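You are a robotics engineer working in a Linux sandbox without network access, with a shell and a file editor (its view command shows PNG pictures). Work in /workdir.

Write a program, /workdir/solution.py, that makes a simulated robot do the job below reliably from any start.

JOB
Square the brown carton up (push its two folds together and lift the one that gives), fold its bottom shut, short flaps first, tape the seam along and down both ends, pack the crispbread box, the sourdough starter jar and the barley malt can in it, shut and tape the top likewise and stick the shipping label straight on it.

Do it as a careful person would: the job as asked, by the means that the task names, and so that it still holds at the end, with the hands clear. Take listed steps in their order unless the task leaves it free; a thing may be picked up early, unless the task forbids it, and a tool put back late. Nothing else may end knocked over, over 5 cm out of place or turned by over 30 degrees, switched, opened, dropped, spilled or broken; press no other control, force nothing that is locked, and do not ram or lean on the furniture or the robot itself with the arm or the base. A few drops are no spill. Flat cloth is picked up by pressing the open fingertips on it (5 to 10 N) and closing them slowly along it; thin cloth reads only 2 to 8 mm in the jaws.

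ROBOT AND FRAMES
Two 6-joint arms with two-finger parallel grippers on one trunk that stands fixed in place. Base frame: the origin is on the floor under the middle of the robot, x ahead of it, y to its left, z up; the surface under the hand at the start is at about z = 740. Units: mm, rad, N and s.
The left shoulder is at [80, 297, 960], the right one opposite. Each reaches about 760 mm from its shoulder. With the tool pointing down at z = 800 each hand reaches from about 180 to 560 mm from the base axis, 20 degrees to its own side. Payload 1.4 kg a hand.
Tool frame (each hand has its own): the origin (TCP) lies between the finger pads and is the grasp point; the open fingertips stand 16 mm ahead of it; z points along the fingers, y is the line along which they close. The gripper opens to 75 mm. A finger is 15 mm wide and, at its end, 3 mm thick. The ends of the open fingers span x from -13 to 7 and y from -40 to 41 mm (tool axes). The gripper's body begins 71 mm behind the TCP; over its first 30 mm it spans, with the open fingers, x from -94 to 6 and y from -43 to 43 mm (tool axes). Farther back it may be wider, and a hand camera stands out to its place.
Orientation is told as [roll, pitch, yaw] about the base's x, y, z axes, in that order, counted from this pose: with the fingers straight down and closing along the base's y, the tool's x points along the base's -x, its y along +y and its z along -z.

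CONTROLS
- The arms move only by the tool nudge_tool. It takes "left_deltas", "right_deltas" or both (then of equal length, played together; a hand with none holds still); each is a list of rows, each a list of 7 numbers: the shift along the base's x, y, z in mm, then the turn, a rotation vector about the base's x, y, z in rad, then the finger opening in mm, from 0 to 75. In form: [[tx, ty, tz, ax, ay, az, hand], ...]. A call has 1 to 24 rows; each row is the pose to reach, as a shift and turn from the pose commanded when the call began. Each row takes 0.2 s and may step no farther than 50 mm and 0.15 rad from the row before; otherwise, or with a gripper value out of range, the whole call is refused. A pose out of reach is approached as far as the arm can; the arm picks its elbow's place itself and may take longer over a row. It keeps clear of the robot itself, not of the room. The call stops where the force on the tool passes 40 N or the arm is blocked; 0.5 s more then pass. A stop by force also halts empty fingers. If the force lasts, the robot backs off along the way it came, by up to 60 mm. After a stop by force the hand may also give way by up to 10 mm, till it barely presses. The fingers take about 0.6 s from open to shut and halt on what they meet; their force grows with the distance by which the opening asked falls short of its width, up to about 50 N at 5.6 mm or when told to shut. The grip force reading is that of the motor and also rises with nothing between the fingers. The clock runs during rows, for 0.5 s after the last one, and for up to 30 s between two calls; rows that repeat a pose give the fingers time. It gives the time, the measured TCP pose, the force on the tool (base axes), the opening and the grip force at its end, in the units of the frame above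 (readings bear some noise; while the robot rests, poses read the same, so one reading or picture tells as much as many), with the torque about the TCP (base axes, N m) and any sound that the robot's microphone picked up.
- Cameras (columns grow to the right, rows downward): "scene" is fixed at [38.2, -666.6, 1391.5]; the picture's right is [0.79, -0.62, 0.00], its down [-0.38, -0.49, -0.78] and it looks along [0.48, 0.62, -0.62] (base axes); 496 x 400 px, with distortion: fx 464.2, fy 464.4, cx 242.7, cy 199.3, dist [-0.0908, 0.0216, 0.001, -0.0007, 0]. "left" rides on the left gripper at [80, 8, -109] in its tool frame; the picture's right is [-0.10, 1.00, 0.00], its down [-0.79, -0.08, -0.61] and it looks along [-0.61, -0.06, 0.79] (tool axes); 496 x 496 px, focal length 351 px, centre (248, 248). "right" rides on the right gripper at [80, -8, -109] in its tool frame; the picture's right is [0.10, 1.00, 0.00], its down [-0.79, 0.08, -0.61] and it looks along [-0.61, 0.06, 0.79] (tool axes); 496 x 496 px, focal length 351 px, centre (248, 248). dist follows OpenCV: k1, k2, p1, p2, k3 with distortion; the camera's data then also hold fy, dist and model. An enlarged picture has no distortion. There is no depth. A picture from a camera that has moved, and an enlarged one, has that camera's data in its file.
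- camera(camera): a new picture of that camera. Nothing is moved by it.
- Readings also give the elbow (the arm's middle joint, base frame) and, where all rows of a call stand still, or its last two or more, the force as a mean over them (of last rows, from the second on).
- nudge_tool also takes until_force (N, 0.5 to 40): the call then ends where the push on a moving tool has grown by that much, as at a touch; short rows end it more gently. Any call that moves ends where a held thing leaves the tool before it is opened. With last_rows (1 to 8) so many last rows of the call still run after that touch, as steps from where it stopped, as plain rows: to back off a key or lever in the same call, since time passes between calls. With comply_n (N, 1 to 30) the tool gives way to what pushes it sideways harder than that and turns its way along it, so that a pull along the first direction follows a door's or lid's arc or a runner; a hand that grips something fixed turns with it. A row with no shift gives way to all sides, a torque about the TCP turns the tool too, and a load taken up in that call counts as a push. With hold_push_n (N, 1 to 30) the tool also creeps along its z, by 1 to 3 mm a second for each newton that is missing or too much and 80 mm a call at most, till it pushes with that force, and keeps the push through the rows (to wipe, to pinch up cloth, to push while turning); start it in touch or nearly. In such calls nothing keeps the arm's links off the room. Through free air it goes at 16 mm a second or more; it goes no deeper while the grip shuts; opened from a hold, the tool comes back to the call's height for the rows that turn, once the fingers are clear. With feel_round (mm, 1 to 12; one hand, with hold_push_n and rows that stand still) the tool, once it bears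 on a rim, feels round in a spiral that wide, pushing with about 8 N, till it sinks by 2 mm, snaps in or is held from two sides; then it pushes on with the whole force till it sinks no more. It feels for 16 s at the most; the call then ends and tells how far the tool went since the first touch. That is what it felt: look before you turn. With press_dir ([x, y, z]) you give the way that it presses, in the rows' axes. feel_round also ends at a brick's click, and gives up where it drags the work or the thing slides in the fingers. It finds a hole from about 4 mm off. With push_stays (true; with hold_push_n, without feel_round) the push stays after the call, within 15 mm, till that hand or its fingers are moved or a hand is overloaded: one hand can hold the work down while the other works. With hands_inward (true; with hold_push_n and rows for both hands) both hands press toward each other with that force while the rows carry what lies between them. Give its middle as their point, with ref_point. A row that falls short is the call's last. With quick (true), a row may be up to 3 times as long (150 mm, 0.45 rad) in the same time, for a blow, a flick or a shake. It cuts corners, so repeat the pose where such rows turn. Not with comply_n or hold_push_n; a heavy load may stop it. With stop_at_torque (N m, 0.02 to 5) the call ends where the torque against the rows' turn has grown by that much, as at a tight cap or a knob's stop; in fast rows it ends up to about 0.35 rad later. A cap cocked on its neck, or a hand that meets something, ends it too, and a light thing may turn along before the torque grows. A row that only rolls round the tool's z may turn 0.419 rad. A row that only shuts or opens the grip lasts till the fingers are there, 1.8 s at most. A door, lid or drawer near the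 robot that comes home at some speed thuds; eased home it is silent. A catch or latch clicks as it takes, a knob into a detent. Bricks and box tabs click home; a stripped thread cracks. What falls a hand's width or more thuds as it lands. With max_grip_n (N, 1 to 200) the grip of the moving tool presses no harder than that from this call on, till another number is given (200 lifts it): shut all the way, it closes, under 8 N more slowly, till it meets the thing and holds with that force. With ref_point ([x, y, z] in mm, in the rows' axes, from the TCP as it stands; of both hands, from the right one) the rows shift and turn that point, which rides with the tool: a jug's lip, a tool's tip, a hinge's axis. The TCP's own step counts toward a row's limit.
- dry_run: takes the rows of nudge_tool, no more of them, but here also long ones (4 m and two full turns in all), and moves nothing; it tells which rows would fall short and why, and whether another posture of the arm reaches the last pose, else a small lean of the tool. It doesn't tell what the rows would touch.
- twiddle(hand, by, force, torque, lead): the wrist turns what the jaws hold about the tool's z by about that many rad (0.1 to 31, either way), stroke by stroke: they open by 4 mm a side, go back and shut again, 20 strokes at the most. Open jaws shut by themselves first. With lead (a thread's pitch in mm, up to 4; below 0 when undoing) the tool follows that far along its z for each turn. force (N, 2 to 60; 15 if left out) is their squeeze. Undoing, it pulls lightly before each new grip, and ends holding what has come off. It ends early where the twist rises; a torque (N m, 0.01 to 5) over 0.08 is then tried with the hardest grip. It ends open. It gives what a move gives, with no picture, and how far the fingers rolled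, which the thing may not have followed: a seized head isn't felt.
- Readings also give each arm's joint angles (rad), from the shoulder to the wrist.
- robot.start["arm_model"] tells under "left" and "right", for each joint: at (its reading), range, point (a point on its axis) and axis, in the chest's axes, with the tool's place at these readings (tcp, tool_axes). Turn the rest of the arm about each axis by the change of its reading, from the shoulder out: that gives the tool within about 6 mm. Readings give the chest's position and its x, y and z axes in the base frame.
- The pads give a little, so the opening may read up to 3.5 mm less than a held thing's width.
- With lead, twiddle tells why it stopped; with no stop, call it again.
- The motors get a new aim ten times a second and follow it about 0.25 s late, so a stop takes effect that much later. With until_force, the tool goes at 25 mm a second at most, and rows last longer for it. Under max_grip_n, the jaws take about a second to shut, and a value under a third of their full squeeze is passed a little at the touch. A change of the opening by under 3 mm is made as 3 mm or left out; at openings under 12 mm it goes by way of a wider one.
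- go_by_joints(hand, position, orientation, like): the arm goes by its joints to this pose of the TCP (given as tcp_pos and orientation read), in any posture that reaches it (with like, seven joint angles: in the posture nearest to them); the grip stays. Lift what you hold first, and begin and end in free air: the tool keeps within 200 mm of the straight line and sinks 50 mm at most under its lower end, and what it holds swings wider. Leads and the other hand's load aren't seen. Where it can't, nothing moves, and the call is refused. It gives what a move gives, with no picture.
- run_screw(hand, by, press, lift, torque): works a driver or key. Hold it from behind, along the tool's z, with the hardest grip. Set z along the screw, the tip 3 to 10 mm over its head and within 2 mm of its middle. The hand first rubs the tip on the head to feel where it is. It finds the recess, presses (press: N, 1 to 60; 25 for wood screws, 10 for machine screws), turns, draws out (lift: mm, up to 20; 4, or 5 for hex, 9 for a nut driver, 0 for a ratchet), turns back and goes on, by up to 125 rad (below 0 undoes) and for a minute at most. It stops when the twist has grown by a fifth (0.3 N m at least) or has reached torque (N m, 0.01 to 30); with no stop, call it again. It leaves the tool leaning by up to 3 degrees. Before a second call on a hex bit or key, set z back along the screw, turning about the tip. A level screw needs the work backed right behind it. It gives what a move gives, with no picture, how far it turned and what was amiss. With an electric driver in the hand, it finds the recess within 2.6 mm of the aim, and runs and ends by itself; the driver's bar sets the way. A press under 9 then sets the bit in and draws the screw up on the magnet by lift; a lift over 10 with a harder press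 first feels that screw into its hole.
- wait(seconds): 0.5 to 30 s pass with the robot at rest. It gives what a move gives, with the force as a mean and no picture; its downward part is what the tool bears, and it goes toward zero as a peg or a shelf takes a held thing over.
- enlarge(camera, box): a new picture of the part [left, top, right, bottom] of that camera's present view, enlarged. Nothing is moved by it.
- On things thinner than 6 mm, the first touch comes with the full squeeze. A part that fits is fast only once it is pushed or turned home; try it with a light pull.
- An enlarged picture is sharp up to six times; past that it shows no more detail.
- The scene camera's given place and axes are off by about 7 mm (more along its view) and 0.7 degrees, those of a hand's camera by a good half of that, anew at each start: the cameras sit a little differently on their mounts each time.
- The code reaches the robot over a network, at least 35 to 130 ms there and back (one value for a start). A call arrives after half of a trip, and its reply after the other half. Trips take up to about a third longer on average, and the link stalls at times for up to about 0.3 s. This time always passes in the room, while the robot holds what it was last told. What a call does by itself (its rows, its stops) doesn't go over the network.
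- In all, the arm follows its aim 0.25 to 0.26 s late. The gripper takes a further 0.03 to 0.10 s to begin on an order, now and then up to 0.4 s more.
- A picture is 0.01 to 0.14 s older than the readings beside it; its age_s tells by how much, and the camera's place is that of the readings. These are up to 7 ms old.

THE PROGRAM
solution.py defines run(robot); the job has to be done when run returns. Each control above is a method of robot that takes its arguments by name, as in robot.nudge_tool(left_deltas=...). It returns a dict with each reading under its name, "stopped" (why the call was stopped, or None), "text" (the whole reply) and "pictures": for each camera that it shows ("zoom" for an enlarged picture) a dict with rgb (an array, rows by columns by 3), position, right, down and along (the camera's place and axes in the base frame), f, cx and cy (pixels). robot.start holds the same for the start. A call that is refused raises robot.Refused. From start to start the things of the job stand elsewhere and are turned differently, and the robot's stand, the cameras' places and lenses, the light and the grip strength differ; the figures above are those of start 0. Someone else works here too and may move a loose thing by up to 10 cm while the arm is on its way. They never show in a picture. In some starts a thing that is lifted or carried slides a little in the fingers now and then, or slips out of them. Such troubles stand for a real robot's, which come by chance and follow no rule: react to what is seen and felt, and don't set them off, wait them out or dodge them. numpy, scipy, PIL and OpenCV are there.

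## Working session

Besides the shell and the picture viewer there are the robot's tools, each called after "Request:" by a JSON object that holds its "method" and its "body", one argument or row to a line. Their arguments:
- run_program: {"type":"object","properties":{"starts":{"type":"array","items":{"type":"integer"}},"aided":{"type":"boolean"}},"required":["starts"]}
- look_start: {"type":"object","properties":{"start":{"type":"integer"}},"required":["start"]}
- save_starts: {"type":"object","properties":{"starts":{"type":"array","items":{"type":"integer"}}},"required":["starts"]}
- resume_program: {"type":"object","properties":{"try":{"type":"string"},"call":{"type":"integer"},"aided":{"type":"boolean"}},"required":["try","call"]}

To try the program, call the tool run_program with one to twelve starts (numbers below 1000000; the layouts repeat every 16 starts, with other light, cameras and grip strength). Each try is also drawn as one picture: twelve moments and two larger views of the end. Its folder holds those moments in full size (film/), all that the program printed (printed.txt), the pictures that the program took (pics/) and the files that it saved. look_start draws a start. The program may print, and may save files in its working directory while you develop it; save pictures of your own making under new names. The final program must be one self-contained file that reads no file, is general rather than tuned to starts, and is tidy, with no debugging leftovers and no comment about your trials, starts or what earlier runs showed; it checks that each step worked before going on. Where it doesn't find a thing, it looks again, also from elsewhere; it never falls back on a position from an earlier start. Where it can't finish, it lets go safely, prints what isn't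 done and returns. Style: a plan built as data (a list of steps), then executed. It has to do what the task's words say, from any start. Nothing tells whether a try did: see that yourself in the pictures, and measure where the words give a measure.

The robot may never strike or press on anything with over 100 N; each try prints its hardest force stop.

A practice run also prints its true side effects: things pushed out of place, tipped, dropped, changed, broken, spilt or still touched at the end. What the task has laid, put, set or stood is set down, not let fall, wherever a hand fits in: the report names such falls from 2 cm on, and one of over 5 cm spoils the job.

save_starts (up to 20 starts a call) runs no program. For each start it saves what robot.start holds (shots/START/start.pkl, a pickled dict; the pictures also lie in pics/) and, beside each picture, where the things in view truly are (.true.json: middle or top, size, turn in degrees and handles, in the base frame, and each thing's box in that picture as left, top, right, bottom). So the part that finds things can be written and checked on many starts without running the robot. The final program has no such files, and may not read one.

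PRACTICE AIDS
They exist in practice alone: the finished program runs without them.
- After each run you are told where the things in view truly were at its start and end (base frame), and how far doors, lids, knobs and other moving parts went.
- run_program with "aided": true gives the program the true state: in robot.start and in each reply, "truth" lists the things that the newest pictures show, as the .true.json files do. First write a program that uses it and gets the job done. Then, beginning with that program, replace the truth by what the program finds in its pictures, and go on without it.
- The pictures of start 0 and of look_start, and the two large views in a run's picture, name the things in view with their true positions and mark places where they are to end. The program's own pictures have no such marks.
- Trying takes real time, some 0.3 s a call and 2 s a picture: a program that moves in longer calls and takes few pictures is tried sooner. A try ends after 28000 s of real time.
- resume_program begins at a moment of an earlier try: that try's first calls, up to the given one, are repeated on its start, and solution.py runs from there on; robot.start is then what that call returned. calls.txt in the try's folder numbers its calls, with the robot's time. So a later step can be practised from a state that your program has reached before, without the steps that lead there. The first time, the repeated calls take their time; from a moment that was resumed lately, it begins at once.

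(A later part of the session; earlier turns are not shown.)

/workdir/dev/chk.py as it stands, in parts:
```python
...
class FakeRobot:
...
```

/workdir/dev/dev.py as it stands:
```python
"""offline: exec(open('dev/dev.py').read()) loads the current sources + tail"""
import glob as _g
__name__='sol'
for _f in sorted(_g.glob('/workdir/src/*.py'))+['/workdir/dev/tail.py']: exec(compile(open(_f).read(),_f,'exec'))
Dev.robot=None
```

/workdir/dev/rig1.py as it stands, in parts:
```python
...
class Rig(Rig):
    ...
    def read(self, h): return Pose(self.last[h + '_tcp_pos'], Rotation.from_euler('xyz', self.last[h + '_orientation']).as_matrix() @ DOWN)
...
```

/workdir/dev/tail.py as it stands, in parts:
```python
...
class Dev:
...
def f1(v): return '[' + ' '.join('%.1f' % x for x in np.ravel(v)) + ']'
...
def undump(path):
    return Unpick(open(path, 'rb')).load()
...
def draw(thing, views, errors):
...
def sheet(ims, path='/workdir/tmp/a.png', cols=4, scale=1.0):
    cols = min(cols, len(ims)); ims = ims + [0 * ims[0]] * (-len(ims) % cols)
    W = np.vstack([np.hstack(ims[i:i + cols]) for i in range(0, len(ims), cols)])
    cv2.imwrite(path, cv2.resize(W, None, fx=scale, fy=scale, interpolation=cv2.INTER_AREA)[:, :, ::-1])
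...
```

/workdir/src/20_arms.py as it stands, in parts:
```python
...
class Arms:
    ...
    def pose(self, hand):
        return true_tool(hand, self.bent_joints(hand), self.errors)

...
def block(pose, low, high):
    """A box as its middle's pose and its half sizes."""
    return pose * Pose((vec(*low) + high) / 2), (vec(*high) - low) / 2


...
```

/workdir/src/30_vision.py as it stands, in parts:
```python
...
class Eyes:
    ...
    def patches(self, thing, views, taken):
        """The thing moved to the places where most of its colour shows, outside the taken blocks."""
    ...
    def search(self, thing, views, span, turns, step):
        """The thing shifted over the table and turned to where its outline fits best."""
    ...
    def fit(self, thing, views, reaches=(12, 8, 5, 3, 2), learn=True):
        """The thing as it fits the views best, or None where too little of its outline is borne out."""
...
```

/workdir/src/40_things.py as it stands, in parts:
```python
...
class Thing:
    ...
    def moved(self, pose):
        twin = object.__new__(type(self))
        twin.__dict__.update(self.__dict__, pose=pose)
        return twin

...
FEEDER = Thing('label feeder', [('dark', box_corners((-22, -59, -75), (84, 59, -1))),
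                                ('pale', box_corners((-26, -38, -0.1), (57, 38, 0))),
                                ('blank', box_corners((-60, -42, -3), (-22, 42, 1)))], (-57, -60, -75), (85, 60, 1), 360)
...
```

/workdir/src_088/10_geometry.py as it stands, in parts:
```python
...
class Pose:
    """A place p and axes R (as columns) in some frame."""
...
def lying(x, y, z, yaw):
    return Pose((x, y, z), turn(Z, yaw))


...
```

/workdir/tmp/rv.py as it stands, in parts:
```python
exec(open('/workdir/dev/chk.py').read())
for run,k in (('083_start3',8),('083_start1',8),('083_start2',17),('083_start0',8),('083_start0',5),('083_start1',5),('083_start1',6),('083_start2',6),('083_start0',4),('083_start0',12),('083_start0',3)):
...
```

Request:
{"method": "run_program", "body": {
  "starts": [26,28,29,30],
  "aided": true
}}

```text
start 26: the program ran to its end; ended at 511 s after 243 calls; force stops 0; side effects: pk carton front bottom is still touched; picture: runs/090_start26/film.png
truly, at the start (base frame, mm): brown carton middle [497.0, 164.0, 742.0], turned 6.0 degrees; crispbread box middle [433.0, 345.0, 773.0], turned 110.0 degrees; brown carton inside top [501.0, 119.0, 818.0], turned 6.0 degrees; sourdough starter jar middle [494.0, -192.0, 776.0], turned 125.0 degrees; barley malt can middle [506.0, -285.0, 775.0], turned -123.0 degrees; shipping label middle [620.0, 385.0, 815.0], turned -89.0 degrees; bakery door lever middle [238.0, 636.0, 1021.0], turned to -0.0 degrees (shut 0.0, open 40.0); bakery door middle [-50.0, 636.0, 999.0], turned to 0.0 degrees (shut 0.0, open 100.0); brown carton left top flap middle [454.0, 245.0, 748.0], turned to 0.0 degrees (shut 90.0, open 0.0)
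truly, at the end (base frame, mm): brown carton middle [228.0, 46.0, 822.0], turned -64.0 degrees; crispbread box middle [427.0, 418.0, 773.0], turned -161.0 degrees; brown carton inside top [275.0, 81.0, 888.0], turned -64.0 degrees; sourdough starter jar middle [502.0, -325.0, 776.0], turned 125.0 degrees; barley malt can middle [392.0, -341.0, 775.0], turned -122.0 degrees; shipping label middle [620.0, 385.0, 815.0], turned -89.0 degrees; brown carton right bottom flap middle [314.0, -38.0, 947.0], turned to 0.0 degrees (shut 90.0, open 0.0); brown carton back bottom flap middle [335.0, 78.0, 959.0], turned to 0.2 degrees (shut 90.0, open 0.0); brown carton left bottom flap middle [219.0, 161.0, 910.0], turned to 0.1 degrees (shut 90.0, open 0.0); brown carton front bottom flap middle [196.0, 46.0, 905.0], turned to 0.5 degrees (shut 90.0, open 0.0); brown carton right wall middle [345.0, -38.0, 868.0], turned to 74.1 degrees (shut 90.0, open 0.0); brown carton back wall middle [368.0, 78.0, 877.0], turned to 105.9 degrees (shut 90.0, open 0.0); brown carton left wall middle [250.0, 161.0, 831.0], turned to 74.1 degrees (shut 90.0, open 0.0); brown carton right top flap middle [376.0, -38.0, 789.0], turned to 0.0 degrees (shut 90.0, open 0.0); brown carton left top flap middle [281.0, 161.0, 752.0], turned to 1.0 degrees (shut 90.0, open 0.0); brown carton back top flap middle [400.0, 78.0, 794.0], turned to 0.0 degrees (shut 90.0, open 0.0)
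truly, parts that move: bakery door lever turns from 0 (shut) to 40 (open) degrees: -0 at the start, -0 to -0 on the way, -0 at the end; bakery door turns from 0 (shut) to 100 (open) degrees: 0 at the start, 0 to 0 on the way, 0 at the end; brown carton left top flap turns from 90 (shut) to 0 (open) degrees: 0 at the start, 0 to 1.5 on the way, 1 at the end; brown carton front top flap turns from 90 (shut) to 0 (open) degrees: 0 at the start, 0 to 0.6 on the way, 0.5 at the end; brown carton left wall turns from 90 (shut) to 0 (open) degrees: 2 at the start, 2 to 135 on the way, 74.1 at the end; brown carton left bottom flap turns from 90 (shut) to 0 (open) degrees: 0 at the start, 0 to 0.4 on the way, 0.1 at the end; brown carton front bottom flap turns from 90 (shut) to 0 (open) degrees: 0 at the start, 0 to 0.5 on the way, 0.5 at the end; brown carton back top flap turns from 90 (shut) to 0 (open) degrees: 0 at the start, 0 to 0 on the way, 0 at the end

start 28: the program ran to its end; ended at 1065 s after 615 calls; force stops 0; side effects: none; picture: runs/090_start28/film.png
truly, at the start (base frame, mm): crispbread box middle [448.0, 308.0, 773.0], turned -41.0 degrees; brown carton inside top [501.0, 40.0, 818.0], turned -156.0 degrees; sourdough starter jar middle [349.0, -284.0, 776.0], turned -136.0 degrees; barley malt can middle [321.0, -429.0, 775.0], turned 161.0 degrees; shipping label middle [580.0, 315.0, 815.0], turned -95.0 degrees; brown carton right top flap middle [384.0, -153.0, 744.0], turned to -0.0 degrees (shut 90.0, open 0.0); brown carton right wall middle [349.0, -75.0, 744.0], turned to 2.0 degrees (shut 90.0, open 0.0); brown carton back bottom flap middle [346.0, 21.0, 751.0], turned to 0.0 degrees (shut 90.0, open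 0.0); brown carton back top flap middle [417.0, -142.0, 751.0], turned to 0.0 degrees (shut 90.0, open 0.0); brown carton back wall middle [382.0, -61.0, 751.0], turned to 178.0 degrees (shut 90.0, open 0.0); brown carton right bottom flap middle [316.0, 3.0, 744.0], turned to -0.0 degrees (shut 90.0, open 0.0); brown carton front bottom flap middle [484.0, 81.0, 742.0], turned to 0.0 degrees (shut 90.0, open 0.0); brown carton left bottom flap middle [517.0, 91.0, 748.0], turned to 0.0 degrees (shut 90.0, open 0.0); brown carton front top flap middle [555.0, -82.0, 742.0], turned to 0.0 degrees (shut 90.0, open 0.0); brown carton left wall middle [551.0, 13.0, 748.0], turned to 2.0 degrees (shut 90.0, open 0.0); brown carton left top flap middle [585.0, -65.0, 748.0], turned to 0.0 degrees (shut 90.0, open 0.0)
truly, at the end (base frame, mm): brown carton middle [410.0, 97.0, 792.0], turned 32.0 degrees; shipping label middle [513.0, 272.0, 740.0], turned 176.0 degrees; label feeder middle [606.0, 313.0, 777.0], turned -95.0 degrees; brown carton right wall middle [548.0, 93.0, 792.0], turned to 87.5 degrees (shut 90.0, open 0.0); brown carton right top flap middle [517.0, 71.0, 839.0], turned to 90.0 degrees (shut 90.0, open 0.0); brown carton front top flap middle [430.0, 64.0, 843.0], turned to 90.2 degrees (shut 90.0, open 0.0); brown carton back top flap middle [477.0, 2.0, 843.0], turned to 90.3 degrees (shut 90.0, open 0.0); brown carton left wall middle [359.0, -26.0, 792.0], turned to 87.5 degrees (shut 90.0, open 0.0); brown carton left top flap middle [390.0, -4.0, 836.0], turned to 94.1 degrees (shut 90.0, open 0.0); brown carton back wall middle [497.0, -30.0, 792.0], turned to 92.5 degrees (shut 90.0, open 0.0); red tape gun middle [584.0, -355.0, 769.0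], turned 2.0 degrees
truly, parts that move: brown carton right top flap turns from 90 (shut) to 0 (open) degrees: -0 at the start, -0 to 105.8 on the way, 90 at the end; brown carton right wall turns from 90 (shut) to 0 (open) degrees: 2 at the start, 2 to 135 on the way, 87.5 at the end; brown carton back bottom flap turns from 90 (shut) to 0 (open) degrees: 0 at the start, -1.5 to 90.5 on the way, 90 at the end; brown carton back top flap turns from 90 (shut) to 0 (open) degrees: 0 at the start, -0.2 to 90.3 on the way, 90.3 at the end; brown carton back wall turns from 90 (shut) to 0 (open) degrees: 178 at the start, 45 to 178 on the way, 92.5 at the end; brown carton right bottom flap turns from 90 (shut) to 0 (open) degrees: -0 at the start, -0.1 to 172 on the way, 94.1 at the end; brown carton front bottom flap turns from 90 (shut) to 0 (open) degrees: 0 at the start, -1.5 to 90.4 on the way, 90 at the end; brown carton left bottom flap turns from 90 (shut) to 0 (open) degrees: 0 at the start, 0 to 172 on the way, 91.2 at the end

start 29: the program ran to its end; ended at 186 s after 112 calls; force stops 0; side effects: none; picture: runs/090_start29/film.png
truly, at the start (base frame, mm): brown carton middle [389.0, 123.0, 742.0], turned -76.0 degrees; crispbread box middle [329.0, 316.0, 773.0], turned 159.0 degrees; brown carton inside top [345.0, 113.0, 818.0], turned -76.0 degrees; sourdough starter jar middle [301.0, -286.0, 776.0], turned -79.0 degrees; barley malt can middle [341.0, -203.0, 775.0], turned -29.0 degrees; shipping label middle [489.0, 364.0, 815.0], turned -119.0 degrees; brown carton back bottom flap middle [339.0, -44.0, 751.0], turned to 0.0 degrees (shut 90.0, open 0.0); brown carton left wall middle [380.0, 157.0, 748.0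], turned to 2.0 degrees (shut 90.0, open 0.0); brown carton left bottom flap middle [298.0, 137.0, 748.0], turned to 0.0 degrees (shut 90.0, open 0.0); brown carton front bottom flap middle [303.0, 102.0, 742.0], turned to 0.0 degrees (shut 90.0, open 0.0); brown carton left top flap middle [463.0, 178.0, 748.0], turned to 0.0 degrees (shut 90.0, open 0.0); brown carton back wall middle [425.0, -22.0, 751.0], turned to 178.0 degrees (shut 90.0, open 0.0); brown carton front top flap middle [475.0, 145.0, 742.0], turned to 0.0 degrees (shut 90.0, open 0.0); label feeder middle [511.0, 352.0, 777.0], turned -119.0 degrees; brown carton back top flap middle [511.0, 0.0, 751.0], turned to 0.0 degrees (shut 90.0, open 0.0)
truly, at the end (base frame, mm): crispbread box middle [329.0, 316.0, 773.0], turned 159.0 degrees; brown carton inside top [345.0, 113.0, 818.0], turned -76.0 degrees; sourdough starter jar middle [301.0, -286.0, 776.0], turned -79.0 degrees; barley malt can middle [341.0, -203.0, 775.0], turned -29.0 degrees; shipping label middle [489.0, 364.0, 815.0], turned -119.0 degrees; brown carton left bottom flap middle [298.0, 137.0, 748.0], turned to 0.0 degrees (shut 90.0, open 0.0); brown carton left wall middle [380.0, 157.0, 748.0], turned to 2.0 degrees (shut 90.0, open 0.0); brown carton front bottom flap middle [303.0, 102.0, 742.0], turned to 0.0 degrees (shut 90.0, open 0.0); label feeder middle [511.0, 352.0, 777.0], turned -119.0 degrees; brown carton left top flap middle [463.0, 178.0, 748.0], turned to 0.0 degrees (shut 90.0, open 0.0); brown carton right bottom flap middle [351.0, -77.0, 744.0], turned to -0.0 degrees (shut 90.0, open 0.0); brown carton back bottom flap middle [339.0, -44.0, 751.0], turned to 0.0 degrees (shut 90.0, open 0.0);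 brown carton front top flap middle [475.0, 145.0, 742.0], turned to 0.0 degrees (shut 90.0, open 0.0); brown carton back wall middle [425.0, -22.0, 751.0], turned to 178.0 degrees (shut 90.0, open 0.0); red tape gun middle [597.0, -300.0, 769.0], turned -8.0 degrees
truly, parts that move: brown carton back bottom flap turns from 90 (shut) to 0 (open) degrees: 0 at the start, 0 to 0 on the way, 0 at the end; brown carton left wall turns from 90 (shut) to 0 (open) degrees: 2 at the start, 2 to 2 on the way, 2 at the end; brown carton left bottom flap turns from 90 (shut) to 0 (open) degrees: 0 at the start, 0 to 0 on the way, 0 at the end; brown carton front bottom flap turns from 90 (shut) to 0 (open) degrees: 0 at the start, 0 to 0 on the way, 0 at the end; brown carton left top flap turns from 90 (shut) to 0 (open) degrees: 0 at the start, 0 to 0 on the way, 0 at the end; brown carton back wall turns from 90 (shut) to 0 (open) degrees: 178 at the start, 178 to 178 on the way, 178 at the end; brown carton front top flap turns from 90 (shut) to 0 (open) degrees: 0 at the start, 0 to 0 on the way, 0 at the end; brown carton back top flap turns from 90 (shut) to 0 (open) degrees: 0 at the start, 0 to 0 on the way, 0 at the end

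start 30: the program ran to its end; ended at 137 s after 94 calls; force stops 0; side effects: pk carton left bottom is still touched; pk carton left top is still touched; picture: runs/090_start30/film.png
truly, at the start (base frame, mm): brown carton middle [458.0, -85.0, 742.0], turned -20.0 degrees; crispbread box middle [396.0, 181.0, 773.0], turned -168.0 degrees; brown carton inside top [443.0, -127.0, 818.0], turned -20.0 degrees; sourdough starter jar middle [423.0, -490.0, 776.0], turned -91.0 degrees; barley malt can middle [426.0, -266.0, 775.0], turned 50.0 degrees; shipping label middle [610.0, 327.0, 815.0], turned -98.0 degrees; brown carton left bottom flap middle [396.0, -153.0, 748.0], turned to 0.0 degrees (shut 90.0, open 0.0); brown carton front bottom flap middle [428.0, -168.0, 742.0], turned to 0.0 degrees (shut 90.0, open 0.0); brown carton left wall middle [425.0, -73.0, 748.0], turned to 2.0 degrees (shut 90.0, open 0.0); brown carton left top flap middle [454.0, 7.0, 748.0], turned to 0.0 degrees (shut 90.0, open 0.0); brown carton back bottom flap middle [569.0, -219.0, 751.0], turned to 0.0 degrees (shut 90.0, open 0.0); brown carton front top flap middle [488.0, -1.0, 742.0], turned to 0.0 degrees (shut 90.0, open 0.0); brown carton right bottom flap middle [603.0, -227.0, 744.0], turned to -0.0 degrees (shut 90.0, open 0.0); brown carton back wall middle [599.0, -136.0, 751.0], turned to 178.0 degrees (shut 90.0, open 0.0); red tape gun middle [675.0, -354.0, 769.0], turned 4.0 degrees; brown carton back top flap middle [629.0, -52.0, 751.0], turned to 0.0 degrees (shut 90.0, open 0.0)
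truly, at the end (base frame, mm): brown carton middle [436.0, 4.0, 742.0], turned -33.0 degrees; crispbread box middle [388.0, 334.0, 773.0], turned -174.0 degrees; brown carton inside top [412.0, -34.0, 818.0], turned -33.0 degrees; sourdough starter jar middle [423.0, -490.0, 776.0], turned -91.0 degrees; barley malt can middle [361.0, -342.0, 775.0], turned 50.0 degrees; shipping label middle [610.0, 327.0, 815.0], turned -98.0 degrees; brown carton front top flap middle [484.0, 78.0, 742.0], turned to 0.2 degrees (shut 90.0, open 0.0); brown carton left top flap middle [452.0, 94.0, 748.0], turned to -0.1 degrees (shut 90.0, open 0.0); brown carton front bottom flap middle [388.0, -71.0, 742.0], turned to 0.1 degrees (shut 90.0, open 0.0); brown carton left bottom flap middle [361.0, -49.0, 748.0], turned to 0.1 degrees (shut 90.0, open 0.0); brown carton back bottom flap middle [514.0, -152.0, 751.0], turned to 0.2 degrees (shut 90.0, open 0.0); brown carton left wall middle [406.0, 23.0, 748.0], turned to 2.0 degrees (shut 90.0, open 0.0); brown carton back top flap middle [610.0, -3.0, 751.0], turned to 0.5 degrees (shut 90.0, open 0.0); brown carton right bottom flap middle [546.0, -168.0, 744.0], turned to 0.2 degrees (shut 90.0, open 0.0); brown carton back wall middle [562.0, -77.0, 751.0], turned to 178.0 degrees (shut 90.0, open 0.0); label feeder middle [636.0, 324.0, 777.0], turned -98.0 degrees
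truly, parts that move: brown carton left bottom flap turns from 90 (shut) to 0 (open) degrees: 0 at the start, -0.2 to 0.3 on the way, 0.1 at the end; brown carton front bottom flap turns from 90 (shut) to 0 (open) degrees: 0 at the start, 0 to 0.6 on the way, 0.1 at the end; brown carton left wall turns from 90 (shut) to 0 (open) degrees: 2 at the start, 2 to 2 on the way, 2 at the end; brown carton left top flap turns from 90 (shut) to 0 (open) degrees: 0 at the start, -1.7 to 0.4 on the way, -0.1 at the end; brown carton back bottom flap turns from 90 (shut) to 0 (open) degrees: 0 at the start, 0 to 0.2 on the way, 0.2 at the end; brown carton front top flap turns from 90 (shut) to 0 (open) degrees: 0 at the start, -0.1 to 0.2 on the way, 0.2 at the end; brown carton right bottom flap turns from 90 (shut) to 0 (open) degrees: -0 at the start, -0.1 to 0.2 on the way, 0.2 at the end; brown carton back wall turns from 90 (shut) to 0 (open) degrees: 178 at the start, 178 to 178 on the way, 178 at the end
```

```bash
cd /workdir; dev/brief 090
```

```text
#### 090_start26
== step 0 after call 0 clock 0.0 real 0 find the things
[25] find label feeder None
TROUBLE 0 Trouble('the label feeder is not to be seen') survey:1417
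Could not find the things: the label feeder is not to be seen.
   recovered; held {} packed set()
== step 0 after call 29 clock 48.8 real 79 find the things
[184] see carton NOT FOUND; expected carton [455.0 0.0 865.7] yaw -90.0 fold 88 flaps [[0, 0, 0, 0], [0, 0, 0, 0]] | err [144.9 -34.5 8.5] 43.0deg fold 73 
[184] find carton None
[193] see carton NOT FOUND; expected carton [332.5 32.7 865.7] yaw -56.4 fold 86 flaps [[52, 0, 49, 0], [0, 0, 0, 0]] | err [32.8 -29.5 14.9] 21.1deg fold 73 
[193] find carton None
[197] see carton NOT FOUND; expected carton [332.5 32.7 865.7] yaw -56.4 fold 86 flaps [[52, 0, 49, 0], [0, 0, 0, 0]] | err [33.5 -29.5 15.8] 21.8deg fold 73 
[197] find carton None
[201] see carton NOT FOUND; expected carton [332.5 32.7 865.7] yaw -56.4 fold 86 flaps [[52, 0, 49, 0], [0, 0, 0, 0]] | err [33.5 -29.4 15.8] 21.8deg fold 73 
[201] find carton None
[205] see carton NOT FOUND; expected carton [332.5 32.7 865.7] yaw -56.4 fold 86 flaps [[52, 0, 49, 0], [0, 0, 0, 0]] | err [33.4 -29.2 15.8] 21.8deg fold 74 
[205] find carton None
TROUBLE 5 Trouble('the carton is not to be seen') look:1366 < approach:1608 < bring_round:1822 < fold_short_flaps:1880
[213] see carton NOT FOUND; expected carton [332.5 32.7 865.7] yaw -56.4 fold 86 flaps [[52, 0, 49, 0], [0, 0, 0, 0]] | err [34.4 -29.2 15.8] 21.8deg fold 74 
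[213] find carton None
   recovered; held {} packed set()
TROUBLE 5 Trouble('the carton is too near the robot') approach:1606 < bring_round:1822 < fold_short_flaps:1880
[225] see carton NOT FOUND; expected carton [274.9 30.9 865.7] yaw -54.0 fold 85 flaps [[52, 0, 6, 0], [0, 0, 0, 0]] | err [-23.1 -31.4 15.8] 22.7deg fold 74 
[225] find carton None
   recovered; held {} packed set()
TROUBLE 5 Trouble('the carton is too near the robot') approach:1606 < bring_round:1822 < fold_short_flaps:1880
[238] see carton NOT FOUND; expected carton [279.7 33.4 865.7] yaw -54.6 fold 85 flaps [[52, 0, 11, 0], [0, 0, 0, 0]] | err [-18.2 -29.1 15.8] 22.6deg fold 74 
[238] find carton None
   recovered; held {} packed set()
TROUBLE 5 Trouble('the carton is too near the robot') approach:1606 < bring_round:1822 < fold_short_flaps:1880
== step 99 after call 243 clock 510.8 real 894 END FAILED
   before step 4: fold 88    before step 5: fold 86    before step 5: fold 85    before step 5: fold 85    before step 5: fold 85 
#### 090_start28
== step 0 after call 0 clock 0.0 real 0 find the things
TROUBLE 20 Trouble('the fingers have missed the label') take_label:2276
   recovered; held {} packed {'crispbread box', 'sourdough starter jar', 'barley malt can'}
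[554] see label feeder NOT FOUND; expected label feeder [580.5 315.7 815.0] yaw -4.7 | err [57.5 43.7 50.0] yaw 177.0 tilt 141
[554] find label feeder None
TROUBLE 20 Trouble('the fingers have missed the label') take_label:2276
   recovered; held {} packed {'crispbread box', 'sourdough starter jar', 'barley malt can'}
[579] see label feeder NOT FOUND; expected label feeder [579.8 315.3 815.0] yaw -4.5 | err [66.8 43.3 75.0] yaw 176.0 tilt 180
[579] find label feeder None
TROUBLE 20 Trouble('the fingers have missed the label') take_label:2276
   recovered; held {} packed {'crispbread box', 'sourdough starter jar', 'barley malt can'}
[604] see label feeder NOT FOUND; expected label feeder [579.8 315.2 815.0] yaw -4.5 | err [66.8 43.2 75.0] yaw 176.0 tilt 180
[604] find label feeder None
TROUBLE 20 Trouble('the fingers have missed the label') take_label:2276
== step 99 after call 615 clock 1064.6 real 1816 END FAILED
   before step 4: fold 88    before step 5: fold 86 
    goods crispbread box [-4.7 -0.9 29.0] [450.0, 29.0, 777.0] y-59.0 t0
    goods sourdough starter jar [71.3 43.6 35.0] [491.0, 107.0, 783.0] y-23.0 t0
    goods barley malt can [50.5 -20.0 34.0] [507.0, 42.0, 782.0] y177.0 t0
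#### 090_start29
== step 0 after call 0 clock 0.0 real 0 find the things
[25] find label feeder None
TROUBLE 0 Trouble('the label feeder is not to be seen') survey:1417
Could not find the things: the label feeder is not to be seen.
   recovered; held {} packed set()
== step 0 after call 29 clock 50.4 real 76 find the things
[54] find label feeder None
TROUBLE 0 Trouble('the label feeder is not to be seen') survey:1417
Could not find the things: the label feeder is not to be seen.
   recovered; held {} packed set()
== step 0 after call 58 clock 98.7 real 144 find the things
[83] find label feeder None
TROUBLE 0 Trouble('the label feeder is not to be seen') survey:1417
Could not find the things: the label feeder is not to be seen.
   recovered; held {} packed set()
== step 0 after call 87 clock 148.9 real 213 find the things
[112] find label feeder None
TROUBLE 0 Trouble('the label feeder is not to be seen') survey:1417
Could not find the things: the label feeder is not to be seen.
== step 99 after call 112 clock 182.0 real 276 END FAILED

#### 090_start30
== step 0 after call 0 clock 0.0 real 0 find the things
TROUBLE 2 Trouble('the left hand cannot reach [536.  88. 759.]') rows_for:429 < rows_for:2456 < run:453 < run_stages:2558 < lay_ready:1624
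   recovered; held {} packed set()
TROUBLE 2 Trouble('the left hand cannot reach [536.  88. 759.]') rows_for:429 < rows_for:2456 < run:453 < run_stages:2558 < lay_ready:1624
== step 99 after call 94 clock 137.4 real 215 END FAILED
```

```bash
cd /workdir; ls runs/*/find*feeder.pkl; cat > tmp/t1.py <<'EOF'
exec(open('/workdir/dev/chk.py').read())
Dev.robot = FakeRobot(); Dev.mock = True
ims = []
for f, P in (('090_start29/find025', (489,364,-29)), ('090_start26/find025', (620,385,1))):
    b, thing, views = undump(f'/workdir/runs/{f}_feeder.pkl')
    true = FEEDER.moved(lying(P[0], P[1], 815, P[2]))
    taken = [o.block() for n, o in b.things.items() if n != thing.name] + [block(Pose(), (0, -900, 0), ((b.edge or 300) + 10, 900, 1000))]
    print(f, 'edge', b.edge, [f1(g.pose.p) for g in b.eyes.patches(thing, views, taken)])
    r = b.eyes.fit(true, views, learn=False); print('  from truth', r and (f1(r.pose.p), r.pose.yaw, r.match))
    for g in b.eyes.patches(thing, views, taken):
        g = b.eyes.search(g, views[:7], min(100.0, thing.girth / 7), np.arange(0, 360, 8), 9); g.least_match = 0; r = b.eyes.fit(g, views, (20, 14, 10, 7, 5, 3, 2), learn=False)
        print('   ', f1(g.pose.p), round(g.pose.yaw), r and (f1(r.pose.p), round(r.pose.yaw), round(r.match, 2)))
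    ims += draw(true, [views[i] for i in (0, 2, 4, 5)], b.arms.errors)
sheet(ims, scale=0.7)
EOF
rm -f tmp/a.png; python3 tmp/t1.py
```

```text
runs/088_start5/find025_feeder.pkl
runs/090_start26/find025_feeder.pkl
runs/090_start28/find554_feeder.pkl
runs/090_start28/find579_feeder.pkl
runs/090_start28/find604_feeder.pkl
runs/090_start29/find025_feeder.pkl
runs/090_start29/find054_feeder.pkl
runs/090_start29/find083_feeder.pkl
runs/090_start29/find112_feeder.pkl
090_start29/find025 edge 210.0 ['[610.0 -500.0 815.0]', '[850.0 -400.0 815.0]', '[520.0 -510.0 815.0]']
  from truth ('[488.1 364.0 815.0]', -28.737614962967875, np.float64(0.8070652173913043))
    [679.1 -493.9 815.0] 0 ('[683.4 -511.7 815.0]', 0, np.float64(0.21))
    [829.1 -456.9 815.0] -112 None
    [445.1 -584.9 815.0] -128 None
090_start26/find025 edge 355.0 ['[630.0 350.0 815.0]', '[450.0 -620.0 815.0]', '[490.0 -530.0 815.0]']
  from truth ('[616.8 386.0 815.0]', 0.9259420403795445, np.float64(0.6036866359447005))
    [636.1 401.1 815.0] -80 ('[633.8 407.6 815.0]', -72, np.float64(0.39))
    [375.1 -694.9 815.0] -136 None
    [415.1 -604.9 815.0] -96 None
```

View /workdir/tmp/a.png

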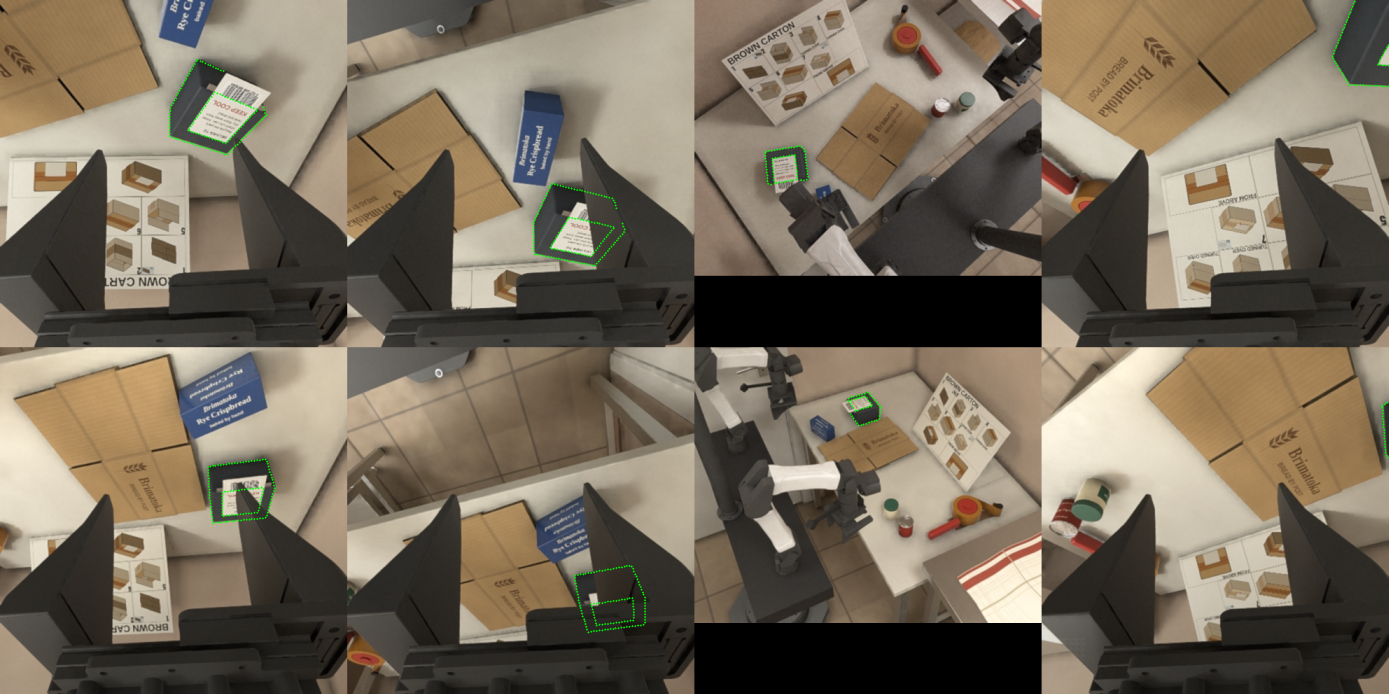

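```bash
cd /workdir; awk '/== step 1 /,0' runs/090_start30/log.txt | grep -v "^  !!" | cut -c1-180 | tail -32; grep -E "^edge|^   (carton|tape|label|crisp|sour|barl)" runs/090_start30/log.txt | cut -c1-150; echo; awk '/== step 3 /,/== recover/' runs/090_start26/log.txt | cut -c1-200 | head -40;  grep -E "^edge" runs/090_start26/log.txt
```

```text
Could not lay the carton ready: the left hand cannot reach [536.  88. 759.].
== recover after call 71
[72]  l tip=[504.8 80.4 816.3] e=[10.4 13.2 7.3] eR=[2.9 -1.4 1.7] F=[1.5 2.7 -1.7] gap=0.0
[73]  l tip=[483.7 88.2 909.8] e=[3.2 -1.1 11.8] eR=[-0.4 -0.8 -0.1] F=[-0.6 -0.4 -2.7] gap=0.0
[74]  r tip=[393.5 -118.0 753.2] e=[1.3 2.6 2.0] eR=[0.8 -0.3 0.1] F=[0.8 -0.2 -2.6] gap=0.0
[75]  r tip=[378.5 -134.2 843.9] e=[1.3 0.8 1.4] eR=[0.2 -0.5 0.3] F=[-0.6 0.9 -3.1] gap=0.0
[79] see carton [489.7 -33.3 746.1] yaw -31.7 fold 2 flaps [[0, 0, 0, 0], [0, 0, 0, 0]] | err [-0.7 2.0 -0.5] 0.2deg fold 2  m=0.95 moved 85
   recovered; held {} packed set()
== step 2 after call 79 clock 120.7 real 189 lay the carton ready
[83] see carton [490.0 -33.1 746.1] yaw -31.8 fold 2 flaps [[0, 0, 0, 0], [0, 0, 0, 0]] | err [-0.4 2.3 -0.5] 0.2deg fold 2  m=0.94 moved 0
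[84]  l tip=[440.5 44.2 913.4] e=[-0.5 0.2 3.6] eR=[0.3 -0.3 -0.4] F=[-1.7 -0.1 -3.0] gap=0.0
[84]  r tip=[417.4 -125.2 893.2] e=[0.8 1.1 1.6] eR=[0.3 -0.4 0.0] F=[5.8 1.3 -1.3] gap=0.0
[88] see carton [489.9 -33.6 746.1] yaw -31.7 fold 2 flaps [[0, 0, 0, 0], [0, 0, 0, 0]] | err [-0.5 1.8 -0.5] 0.3deg fold 2  m=0.81 moved 0
[89]  l tip=[542.3 104.3 765.0] e=[9.4 -2.7 10.7] eR=[-1.2 -2.5 0.3] F=[0.8 -0.6 2.8] gap=0.0
[89]  r tip=[380.2 -135.3 752.7] e=[-2.7 -0.6 -1.3] eR=[-0.4 0.5 -0.2] F=[0.1 0.8 1.9] gap=0.0
[90]  l tip=[543.8 105.7 765.1] e=[10.8 -1.4 10.9] eR=[-0.6 -2.9 0.1] F=[-0.3 0.6 1.6] gap=0.0
[90]  r tip=[382.8 -133.9 752.8] e=[-0.2 0.6 -1.2] eR=[0.2 -0.0 0.1] F=[-1.1 1.1 2.5] gap=0.0
[91]  l tip=[525.0 111.8 742.5] e=[-6.7 4.3 -11.4] eR=[0.8 1.8 -0.1] F=[4.0 1.0 4.7] gap=0.0
[92]  l tip=[533.8 94.3 753.4] e=[6.4 -4.2 11.2] eR=[-0.9 -1.6 -0.4] F=[-3.5 4.7 0.4] gap=0.0
[92]  r tip=[393.5 -124.3 744.7] e=[5.1 1.6 2.6] eR=[0.6 -0.9 -0.0] F=[-4.8 -5.0 3.0] gap=0.0
TROUBLE 2 Trouble('the left hand cannot reach [536.  88. 759.]') rows_for:429 < rows_for:2456 < run:453 < run_stages:2558 < lay_ready:1624
[92]  true [490.5 -38.8 746.6] ex[ 86 -51   0] ey[51 86  0] yaw -30.7 fold 2 
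Could not lay the carton ready: the left hand cannot reach [536.  88. 759.].
== recover after call 92
[93]  l tip=[529.5 95.0 758.6] e=[-4.0 0.7 5.3] eR=[-0.0 1.1 0.0] F=[5.2 -0.9 -1.4] gap=0.0
[93]  l tip=[529.5 95.0 758.6] e=[-4.0 0.7 5.3] eR=[-0.0 1.1 0.0] F=[5.2 -0.9 -1.4] gap=0.0
Could not lay the carton ready: the left hand cannot reach [524. 115. 861.].
== recover after call 93
[94]  l tip=[524.6 94.9 754.1] e=[-4.5 -0.2 -4.4] eR=[0.1 1.1 -0.3] F=[-1.2 0.1 1.6] gap=0.0
[94]  l tip=[524.6 94.9 754.1] e=[-4.5 -0.2 -4.4] eR=[0.1 1.1 -0.3] F=[-1.2 0.1 1.6] gap=0.0
Could not lay the carton ready: the left hand cannot reach [522. 114. 855.].
== step 99 after call 94 clock 137.4 real 215 END FAILED
edge 305.0 ends [-517.9 394.5]
   carton [528.4 -108.8 746.1] yaw -19.7 fold 2 flaps [[0, 0, 0, 0], [0, 0, 0, 0]] | err [-0.1 1.6 -0.1] 0.2deg fold 2  m=0.97
   tape gun [678.8 -350.6 769.0] yaw 3.5 | err [3.8 3.4 0.0] yaw 4.0 tilt 0 (old) m=0.63
   label feeder [607.5 327.7 815.0] yaw -7.4 | err [-2.5 0.7 0.0] yaw -98.0 tilt 0 m=0.61
   crispbread box [394.9 182.3 773.0] yaw 11.9 | err [-1.1 1.3 0.0] yaw -168.0 tilt 0 m=0.76
   sourdough starter jar [424.6 -490.9 776.0] yaw -0.0 | err [1.6 -0.9 0.0] yaw -91.0 tilt 0 m=0.88
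   barley malt can [428.2 -264.0 775.0] yaw -0.0 | err [2.2 2.0 0.0] yaw 50.0 tilt 0 m=0.70

== step 3 after call 150 clock 238.6 real 365 square the carton up
[151]  l tip=[402.9 47.0 912.7] e=[-1.7 -2.4 2.4] eR=[0.2 0.2 -0.6] F=[-1.4 0.8 -3.0] gap=0.0
[151]  r tip=[381.8 -127.4 891.4] e=[0.2 -0.7 -0.5] eR=[0.0 -0.3 0.2] F=[4.2 1.5 0.5] gap=39.8
[155] see carton [457.8 -31.5 746.5] yaw -89.2 fold 2 flaps [[0, 0, 0, 0], [0, 0, 0, 0]] | err [-0.4 0.6 -0.2] 0.2deg fold 2  m=0.80 moved 1
[156]  l tip=[455.2 160.9 748.6] e=[-0.0 -0.5 1.6] eR=[-0.2 0.1 0.1] F=[-0.2 0.6 2.7] gap=0.0
[156]  r tip=[457.8 -210.1 759.7] e=[-1.1 -0.9 0.2] eR=[0.1 0.0 -0.3] F=[0.5 -0.6 1.7] gap=39.8
[157]  l tip=[454.2 151.2 742.8] e=[-1.0 -3.1 0.8] eR=[-0.2 0.2 -0.2] F=[-1.6 6.2 3.4] gap=0.0
[157]  r tip=[456.8 -197.6 759.1] e=[-1.8 1.6 -0.3] eR=[-0.1 0.1 0.2] F=[3.0 -6.2 -0.3] gap=40.2
[161]  l tip=[454.0 149.4 742.0] e=[-1.3 -5.1 0.0] eR=[0.2 0.0 -0.3] F=[-0.5 21.4 5.4] gap=0.0
[161]  r tip=[458.0 -194.9 758.9] e=[-0.8 4.4 -0.4] eR=[-0.4 -0.4 0.3] F=[2.2 -18.8 -0.5] gap=41.2
[162]  l tip=[454.6 149.4 742.0] e=[-0.7 -5.0 0.0] eR=[-0.1 0.2 0.0] F=[-1.0 17.1 4.4] gap=0.0
[162]  r tip=[456.0 -179.1 825.1] e=[-2.5 8.6 17.4] eR=[2.5 0.5 -0.3] F=[0.3 -17.3 3.6] gap=40.8
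[168]  l tip=[456.2 243.6 914.5] e=[1.9 -0.8 4.4] eR=[-0.0 -0.6 0.0] F=[1.4 -0.9 -1.7] gap=0.0
[168]  r tip=[460.0 -47.2 959.2] e=[3.1 2.2 3.6] eR=[0.9 -1.0 0.2] F=[0.1 0.8 -2.3] gap=39.8
[172] see carton [462.4 22.6 818.5] yaw -87.8 fold 88 flaps [[0, 0, 0, 0], [0, 0, 0, 0]] | err [0.5 0.2 0.2] 0.5deg fold 88  m=0.87 moved 19
== step 4 after call 172 clock 286.0 real 448 stand the carton bottom up
[173]  l tip=[401.5 113.1 988.9] e=[-0.6 -0.7 6.6] eR=[-0.3 -0.7 -0.6] F=[3.6 -0.8 0.8] gap=0.0
[173]  r tip=[398.6 -63.2 965.0] e=[-0.2 -0.8 1.2] eR=[-0.1 -0.1 0.1] F=[3.3 1.8 1.2] gap=0.0
[177] see carton [462.1 22.2 818.5] yaw -87.9 fold 88 flaps [[0, 0, 0, 0], [0, 0, 0, 0]] | err [0.1 -0.3 0.2] 0.4deg fold 88  m=0.78 moved 1
[180]  l tip=[455.6 146.2 910.9] e=[0.6 -2.0 2.0] eR=[-1.5 0.4 0.3] F=[0.3 -0.2 -3.0] gap=0.0
[180]  r tip=[452.4 -145.2 908.3] e=[-2.5 3.0 -0.5] eR=[1.3 0.6 -0.4] F=[0.1 0.6 -2.5] gap=0.0
[184] see carton NOT FOUND; expected carton [455.0 0.0 865.7] yaw -90.0 fold 88 flaps [[0, 0, 0, 0], [0, 0, 0, 0]] | err [144.9 -34.5 8.5] 43.0deg fold 73 
[184] find carton None
[188] see carton [332.5 32.7 865.7] yaw -56.4 fold 86 flaps [[52, 0, 49, 0], [0, 0, 0, 0]] | err [22.4 -1.6 8.5] 24.9deg fold 74  m=0.48 moved 127
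== step 5 after call 188 clock 336.8 real 550 fold the short bottom flaps
[189]  l tip=[341.0 288.3 1022.5] e=[2.7 -1.3 1.5] eR=[0.6 -0.2 -0.2] F=[3.4 -0.8 2.6] gap=0.0
[189]  r tip=[336.5 -289.7 1018.8] e=[-1.7 -0.0 -2.1] eR=[-0.1 0.4 -0.5] F=[3.6 0.3 3.3] gap=0.0
[193] see carton NOT FOUND; expected carton [332.5 32.7 865.7] yaw -56.4 fold 86 flaps [[52, 0, 49, 0], [0, 0, 0, 0]] | err [32.8 -29.5 14.9] 21.1deg fold 73 
[193] find carton None
[197] see carton NOT FOUND; expected carton [332.5 32.7 865.7] yaw -56.4 fold 86 flaps [[52, 0, 49, 0], [0, 0, 0, 0]] | err [33.5 -29.5 15.8] 21.8deg fold 73 
[197] find carton None
[201] see carton NOT FOUND; expected carton [332.5 32.7 865.7] yaw -56.4 fold 86 flaps [[52, 0, 49, 0], [0, 0, 0, 0]] | err [33.5 -29.4 15.8] 21.8deg fold 73 
[201] find carton None
[205] see carton NOT FOUND; expected carton [332.5 32.7 865.7] yaw -56.4 fold 86 flaps [[52, 0, 49, 0], [0, 0, 0, 0]] | err [33.4 -29.2 15.8] 21.8deg fold 74 
[205] find carton None
TROUBLE 5 Trouble('the carton is not to be seen') look:1366 < approach:1608 < bring_round:1822 < fold_short_flaps:1880
[205]  true [299.1 62.0 849.9] ex[ 44 -88  17] ey[ 36   0 -93] yaw -63.4 fold 74 
Could not fold the short bottom flaps: the carton is not to be seen.
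== recover after call 205
edge 355.0 ends [-396.1 447.4]
```

```bash
cd /workdir; awk '/== step 20 /,0' runs/090_start28/log.txt | cut -c1-180 | head -24; awk '/== step 20 /,/== step 21/' runs/089_start5/log.txt | cut -c1-180; rm -f tmp/a.png; python3 dev/mont.py 090_start26 d=film c=6 s=0.5
```

```text
== step 20 after call 532 clock 905.9 real 1611 take the label
[534]  l tip=[402.0 105.9 955.9] e=[1.7 -2.8 -0.3] eR=[-0.1 -0.2 -0.5] F=[-4.9 3.0 -2.4] gap=39.9
[537] see label feeder [580.5 315.7 815.0] yaw -4.7 | err [0.5 0.7 0.0] yaw -95.0 tilt 0 m=0.66 moved 1
[538]  l tip=[540.9 320.5 822.1] e=[2.1 1.3 3.3] eR=[0.3 -0.8 0.4] F=[-2.4 1.1 4.3] gap=39.9
[539]  l tip=[541.7 320.3 823.4] e=[2.9 1.1 4.5] eR=[0.0 -1.1 0.5] F=[-5.6 0.3 3.4] gap=0.0
[540]  l tip=[559.1 318.3 916.8] e=[0.5 0.7 1.7] eR=[-0.2 -0.5 0.4] F=[-0.7 1.5 -4.6] gap=0.0
TROUBLE 20 Trouble('the fingers have missed the label') take_label:2276
[540]  true [453.7 33.3 792.0] ex[85 53  0] ey[  0   0 100] yaw 31.9 fold 88 bbf=90 btf=90 fbf=90? ftf=90 lbf=91 ltf=94 rbf=94? rtf=90
Could not take the label: the fingers have missed the label.
== recover after call 540
[541]  l tip=[559.1 318.5 916.6] e=[-0.1 0.2 -0.2] eR=[0.0 -0.0 0.2] F=[0.4 0.8 -1.3] gap=0.0
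[542]  l tip=[506.7 321.5 979.0] e=[3.2 -1.0 5.0] eR=[0.2 -1.0 -0.1] F=[5.8 -2.0 -0.7] gap=0.0
[543]  r tip=[235.5 -324.9 950.0] e=[0.0 -0.6 0.7] eR=[0.0 -0.1 -0.2] F=[3.7 -1.1 1.6] gap=74.7
[544]  r tip=[233.6 -325.2 1008.1] e=[0.9 -0.4 -1.2] eR=[-0.2 -0.5 -0.3] F=[-3.1 2.3 -3.5] gap=74.7
[548] see carton [453.8 35.1 792.5] yaw 31.9 fold 88 flaps [[90, 90, 90, 90], [85, 90, 87, 90]] | err [0.1 1.7 0.5] 0.1deg fold 88 bb=90 bt=90 fb=90? ft=90 lb=91 lt=94 rb=94? rt=90
   recovered; held {} packed {'crispbread box', 'sourdough starter jar', 'barley malt can'}
== step 20 after call 548 clock 934.6 real 1653 take the label
[550]  l tip=[398.4 108.1 955.8] e=[-1.8 -0.9 -0.3] eR=[0.2 0.6 0.1] F=[-3.2 2.4 -1.8] gap=39.6
[554] see label feeder NOT FOUND; expected label feeder [580.5 315.7 815.0] yaw -4.7 | err [57.5 43.7 50.0] yaw 177.0 tilt 141
[554] find label feeder None
[559] see label feeder [579.8 315.3 815.0] yaw -4.5 | err [66.8 43.3 75.0] yaw 176.0 tilt 180 m=0.53 moved 1
[560]  l tip=[337.5 289.8 1022.0] e=[-0.8 0.1 1.0] eR=[0.2 0.2 0.1] F=[-0.2 1.7 -3.2] gap=39.6
[563]  l tip=[539.5 319.1 822.2] e=[1.5 0.4 3.3] eR=[-0.1 -0.7 0.3] F=[-3.4 1.7 2.3] gap=39.6
[564]  l tip=[538.0 319.4 818.4] e=[0.0 0.6 -0.2] eR=[0.0 -0.1 0.5] F=[-3.3 1.6 3.9] gap=0.0
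== step 20 after call 531 clock 961.7 real 843 take the label
[533]  l tip=[398.6 108.0 957.3] e=[-1.0 -1.7 1.1] eR=[-0.1 -0.1 -0.2] F=[-3.2 3.0 -1.4] gap=39.8
[536] see label feeder [494.4 416.5 815.0] yaw 23.1 | err [-0.6 1.5 0.0] yaw -67.0 tilt 0 m=0.69 moved 3
[537]  l tip=[458.5 398.9 823.0] e=[2.7 -1.2 3.5] eR=[-0.3 -0.9 0.2] F=[-2.8 -1.0 2.4] gap=39.8
[538]  l tip=[460.0 400.0 824.9] e=[4.1 -0.1 5.3] eR=[0.6 -1.2 -0.2] F=[-3.3 -1.6 4.2] gap=0.2
[539]  l tip=[476.2 406.7 920.7] e=[1.9 -1.1 5.3] eR=[-0.2 -1.3 -0.1] F=[0.2 -1.3 -4.0] gap=0.2
== step 21 after call 539 clock 979.4 real 868 lay the label on the carton
/workdir/runs/090_start26 12 (1920, 400)
```

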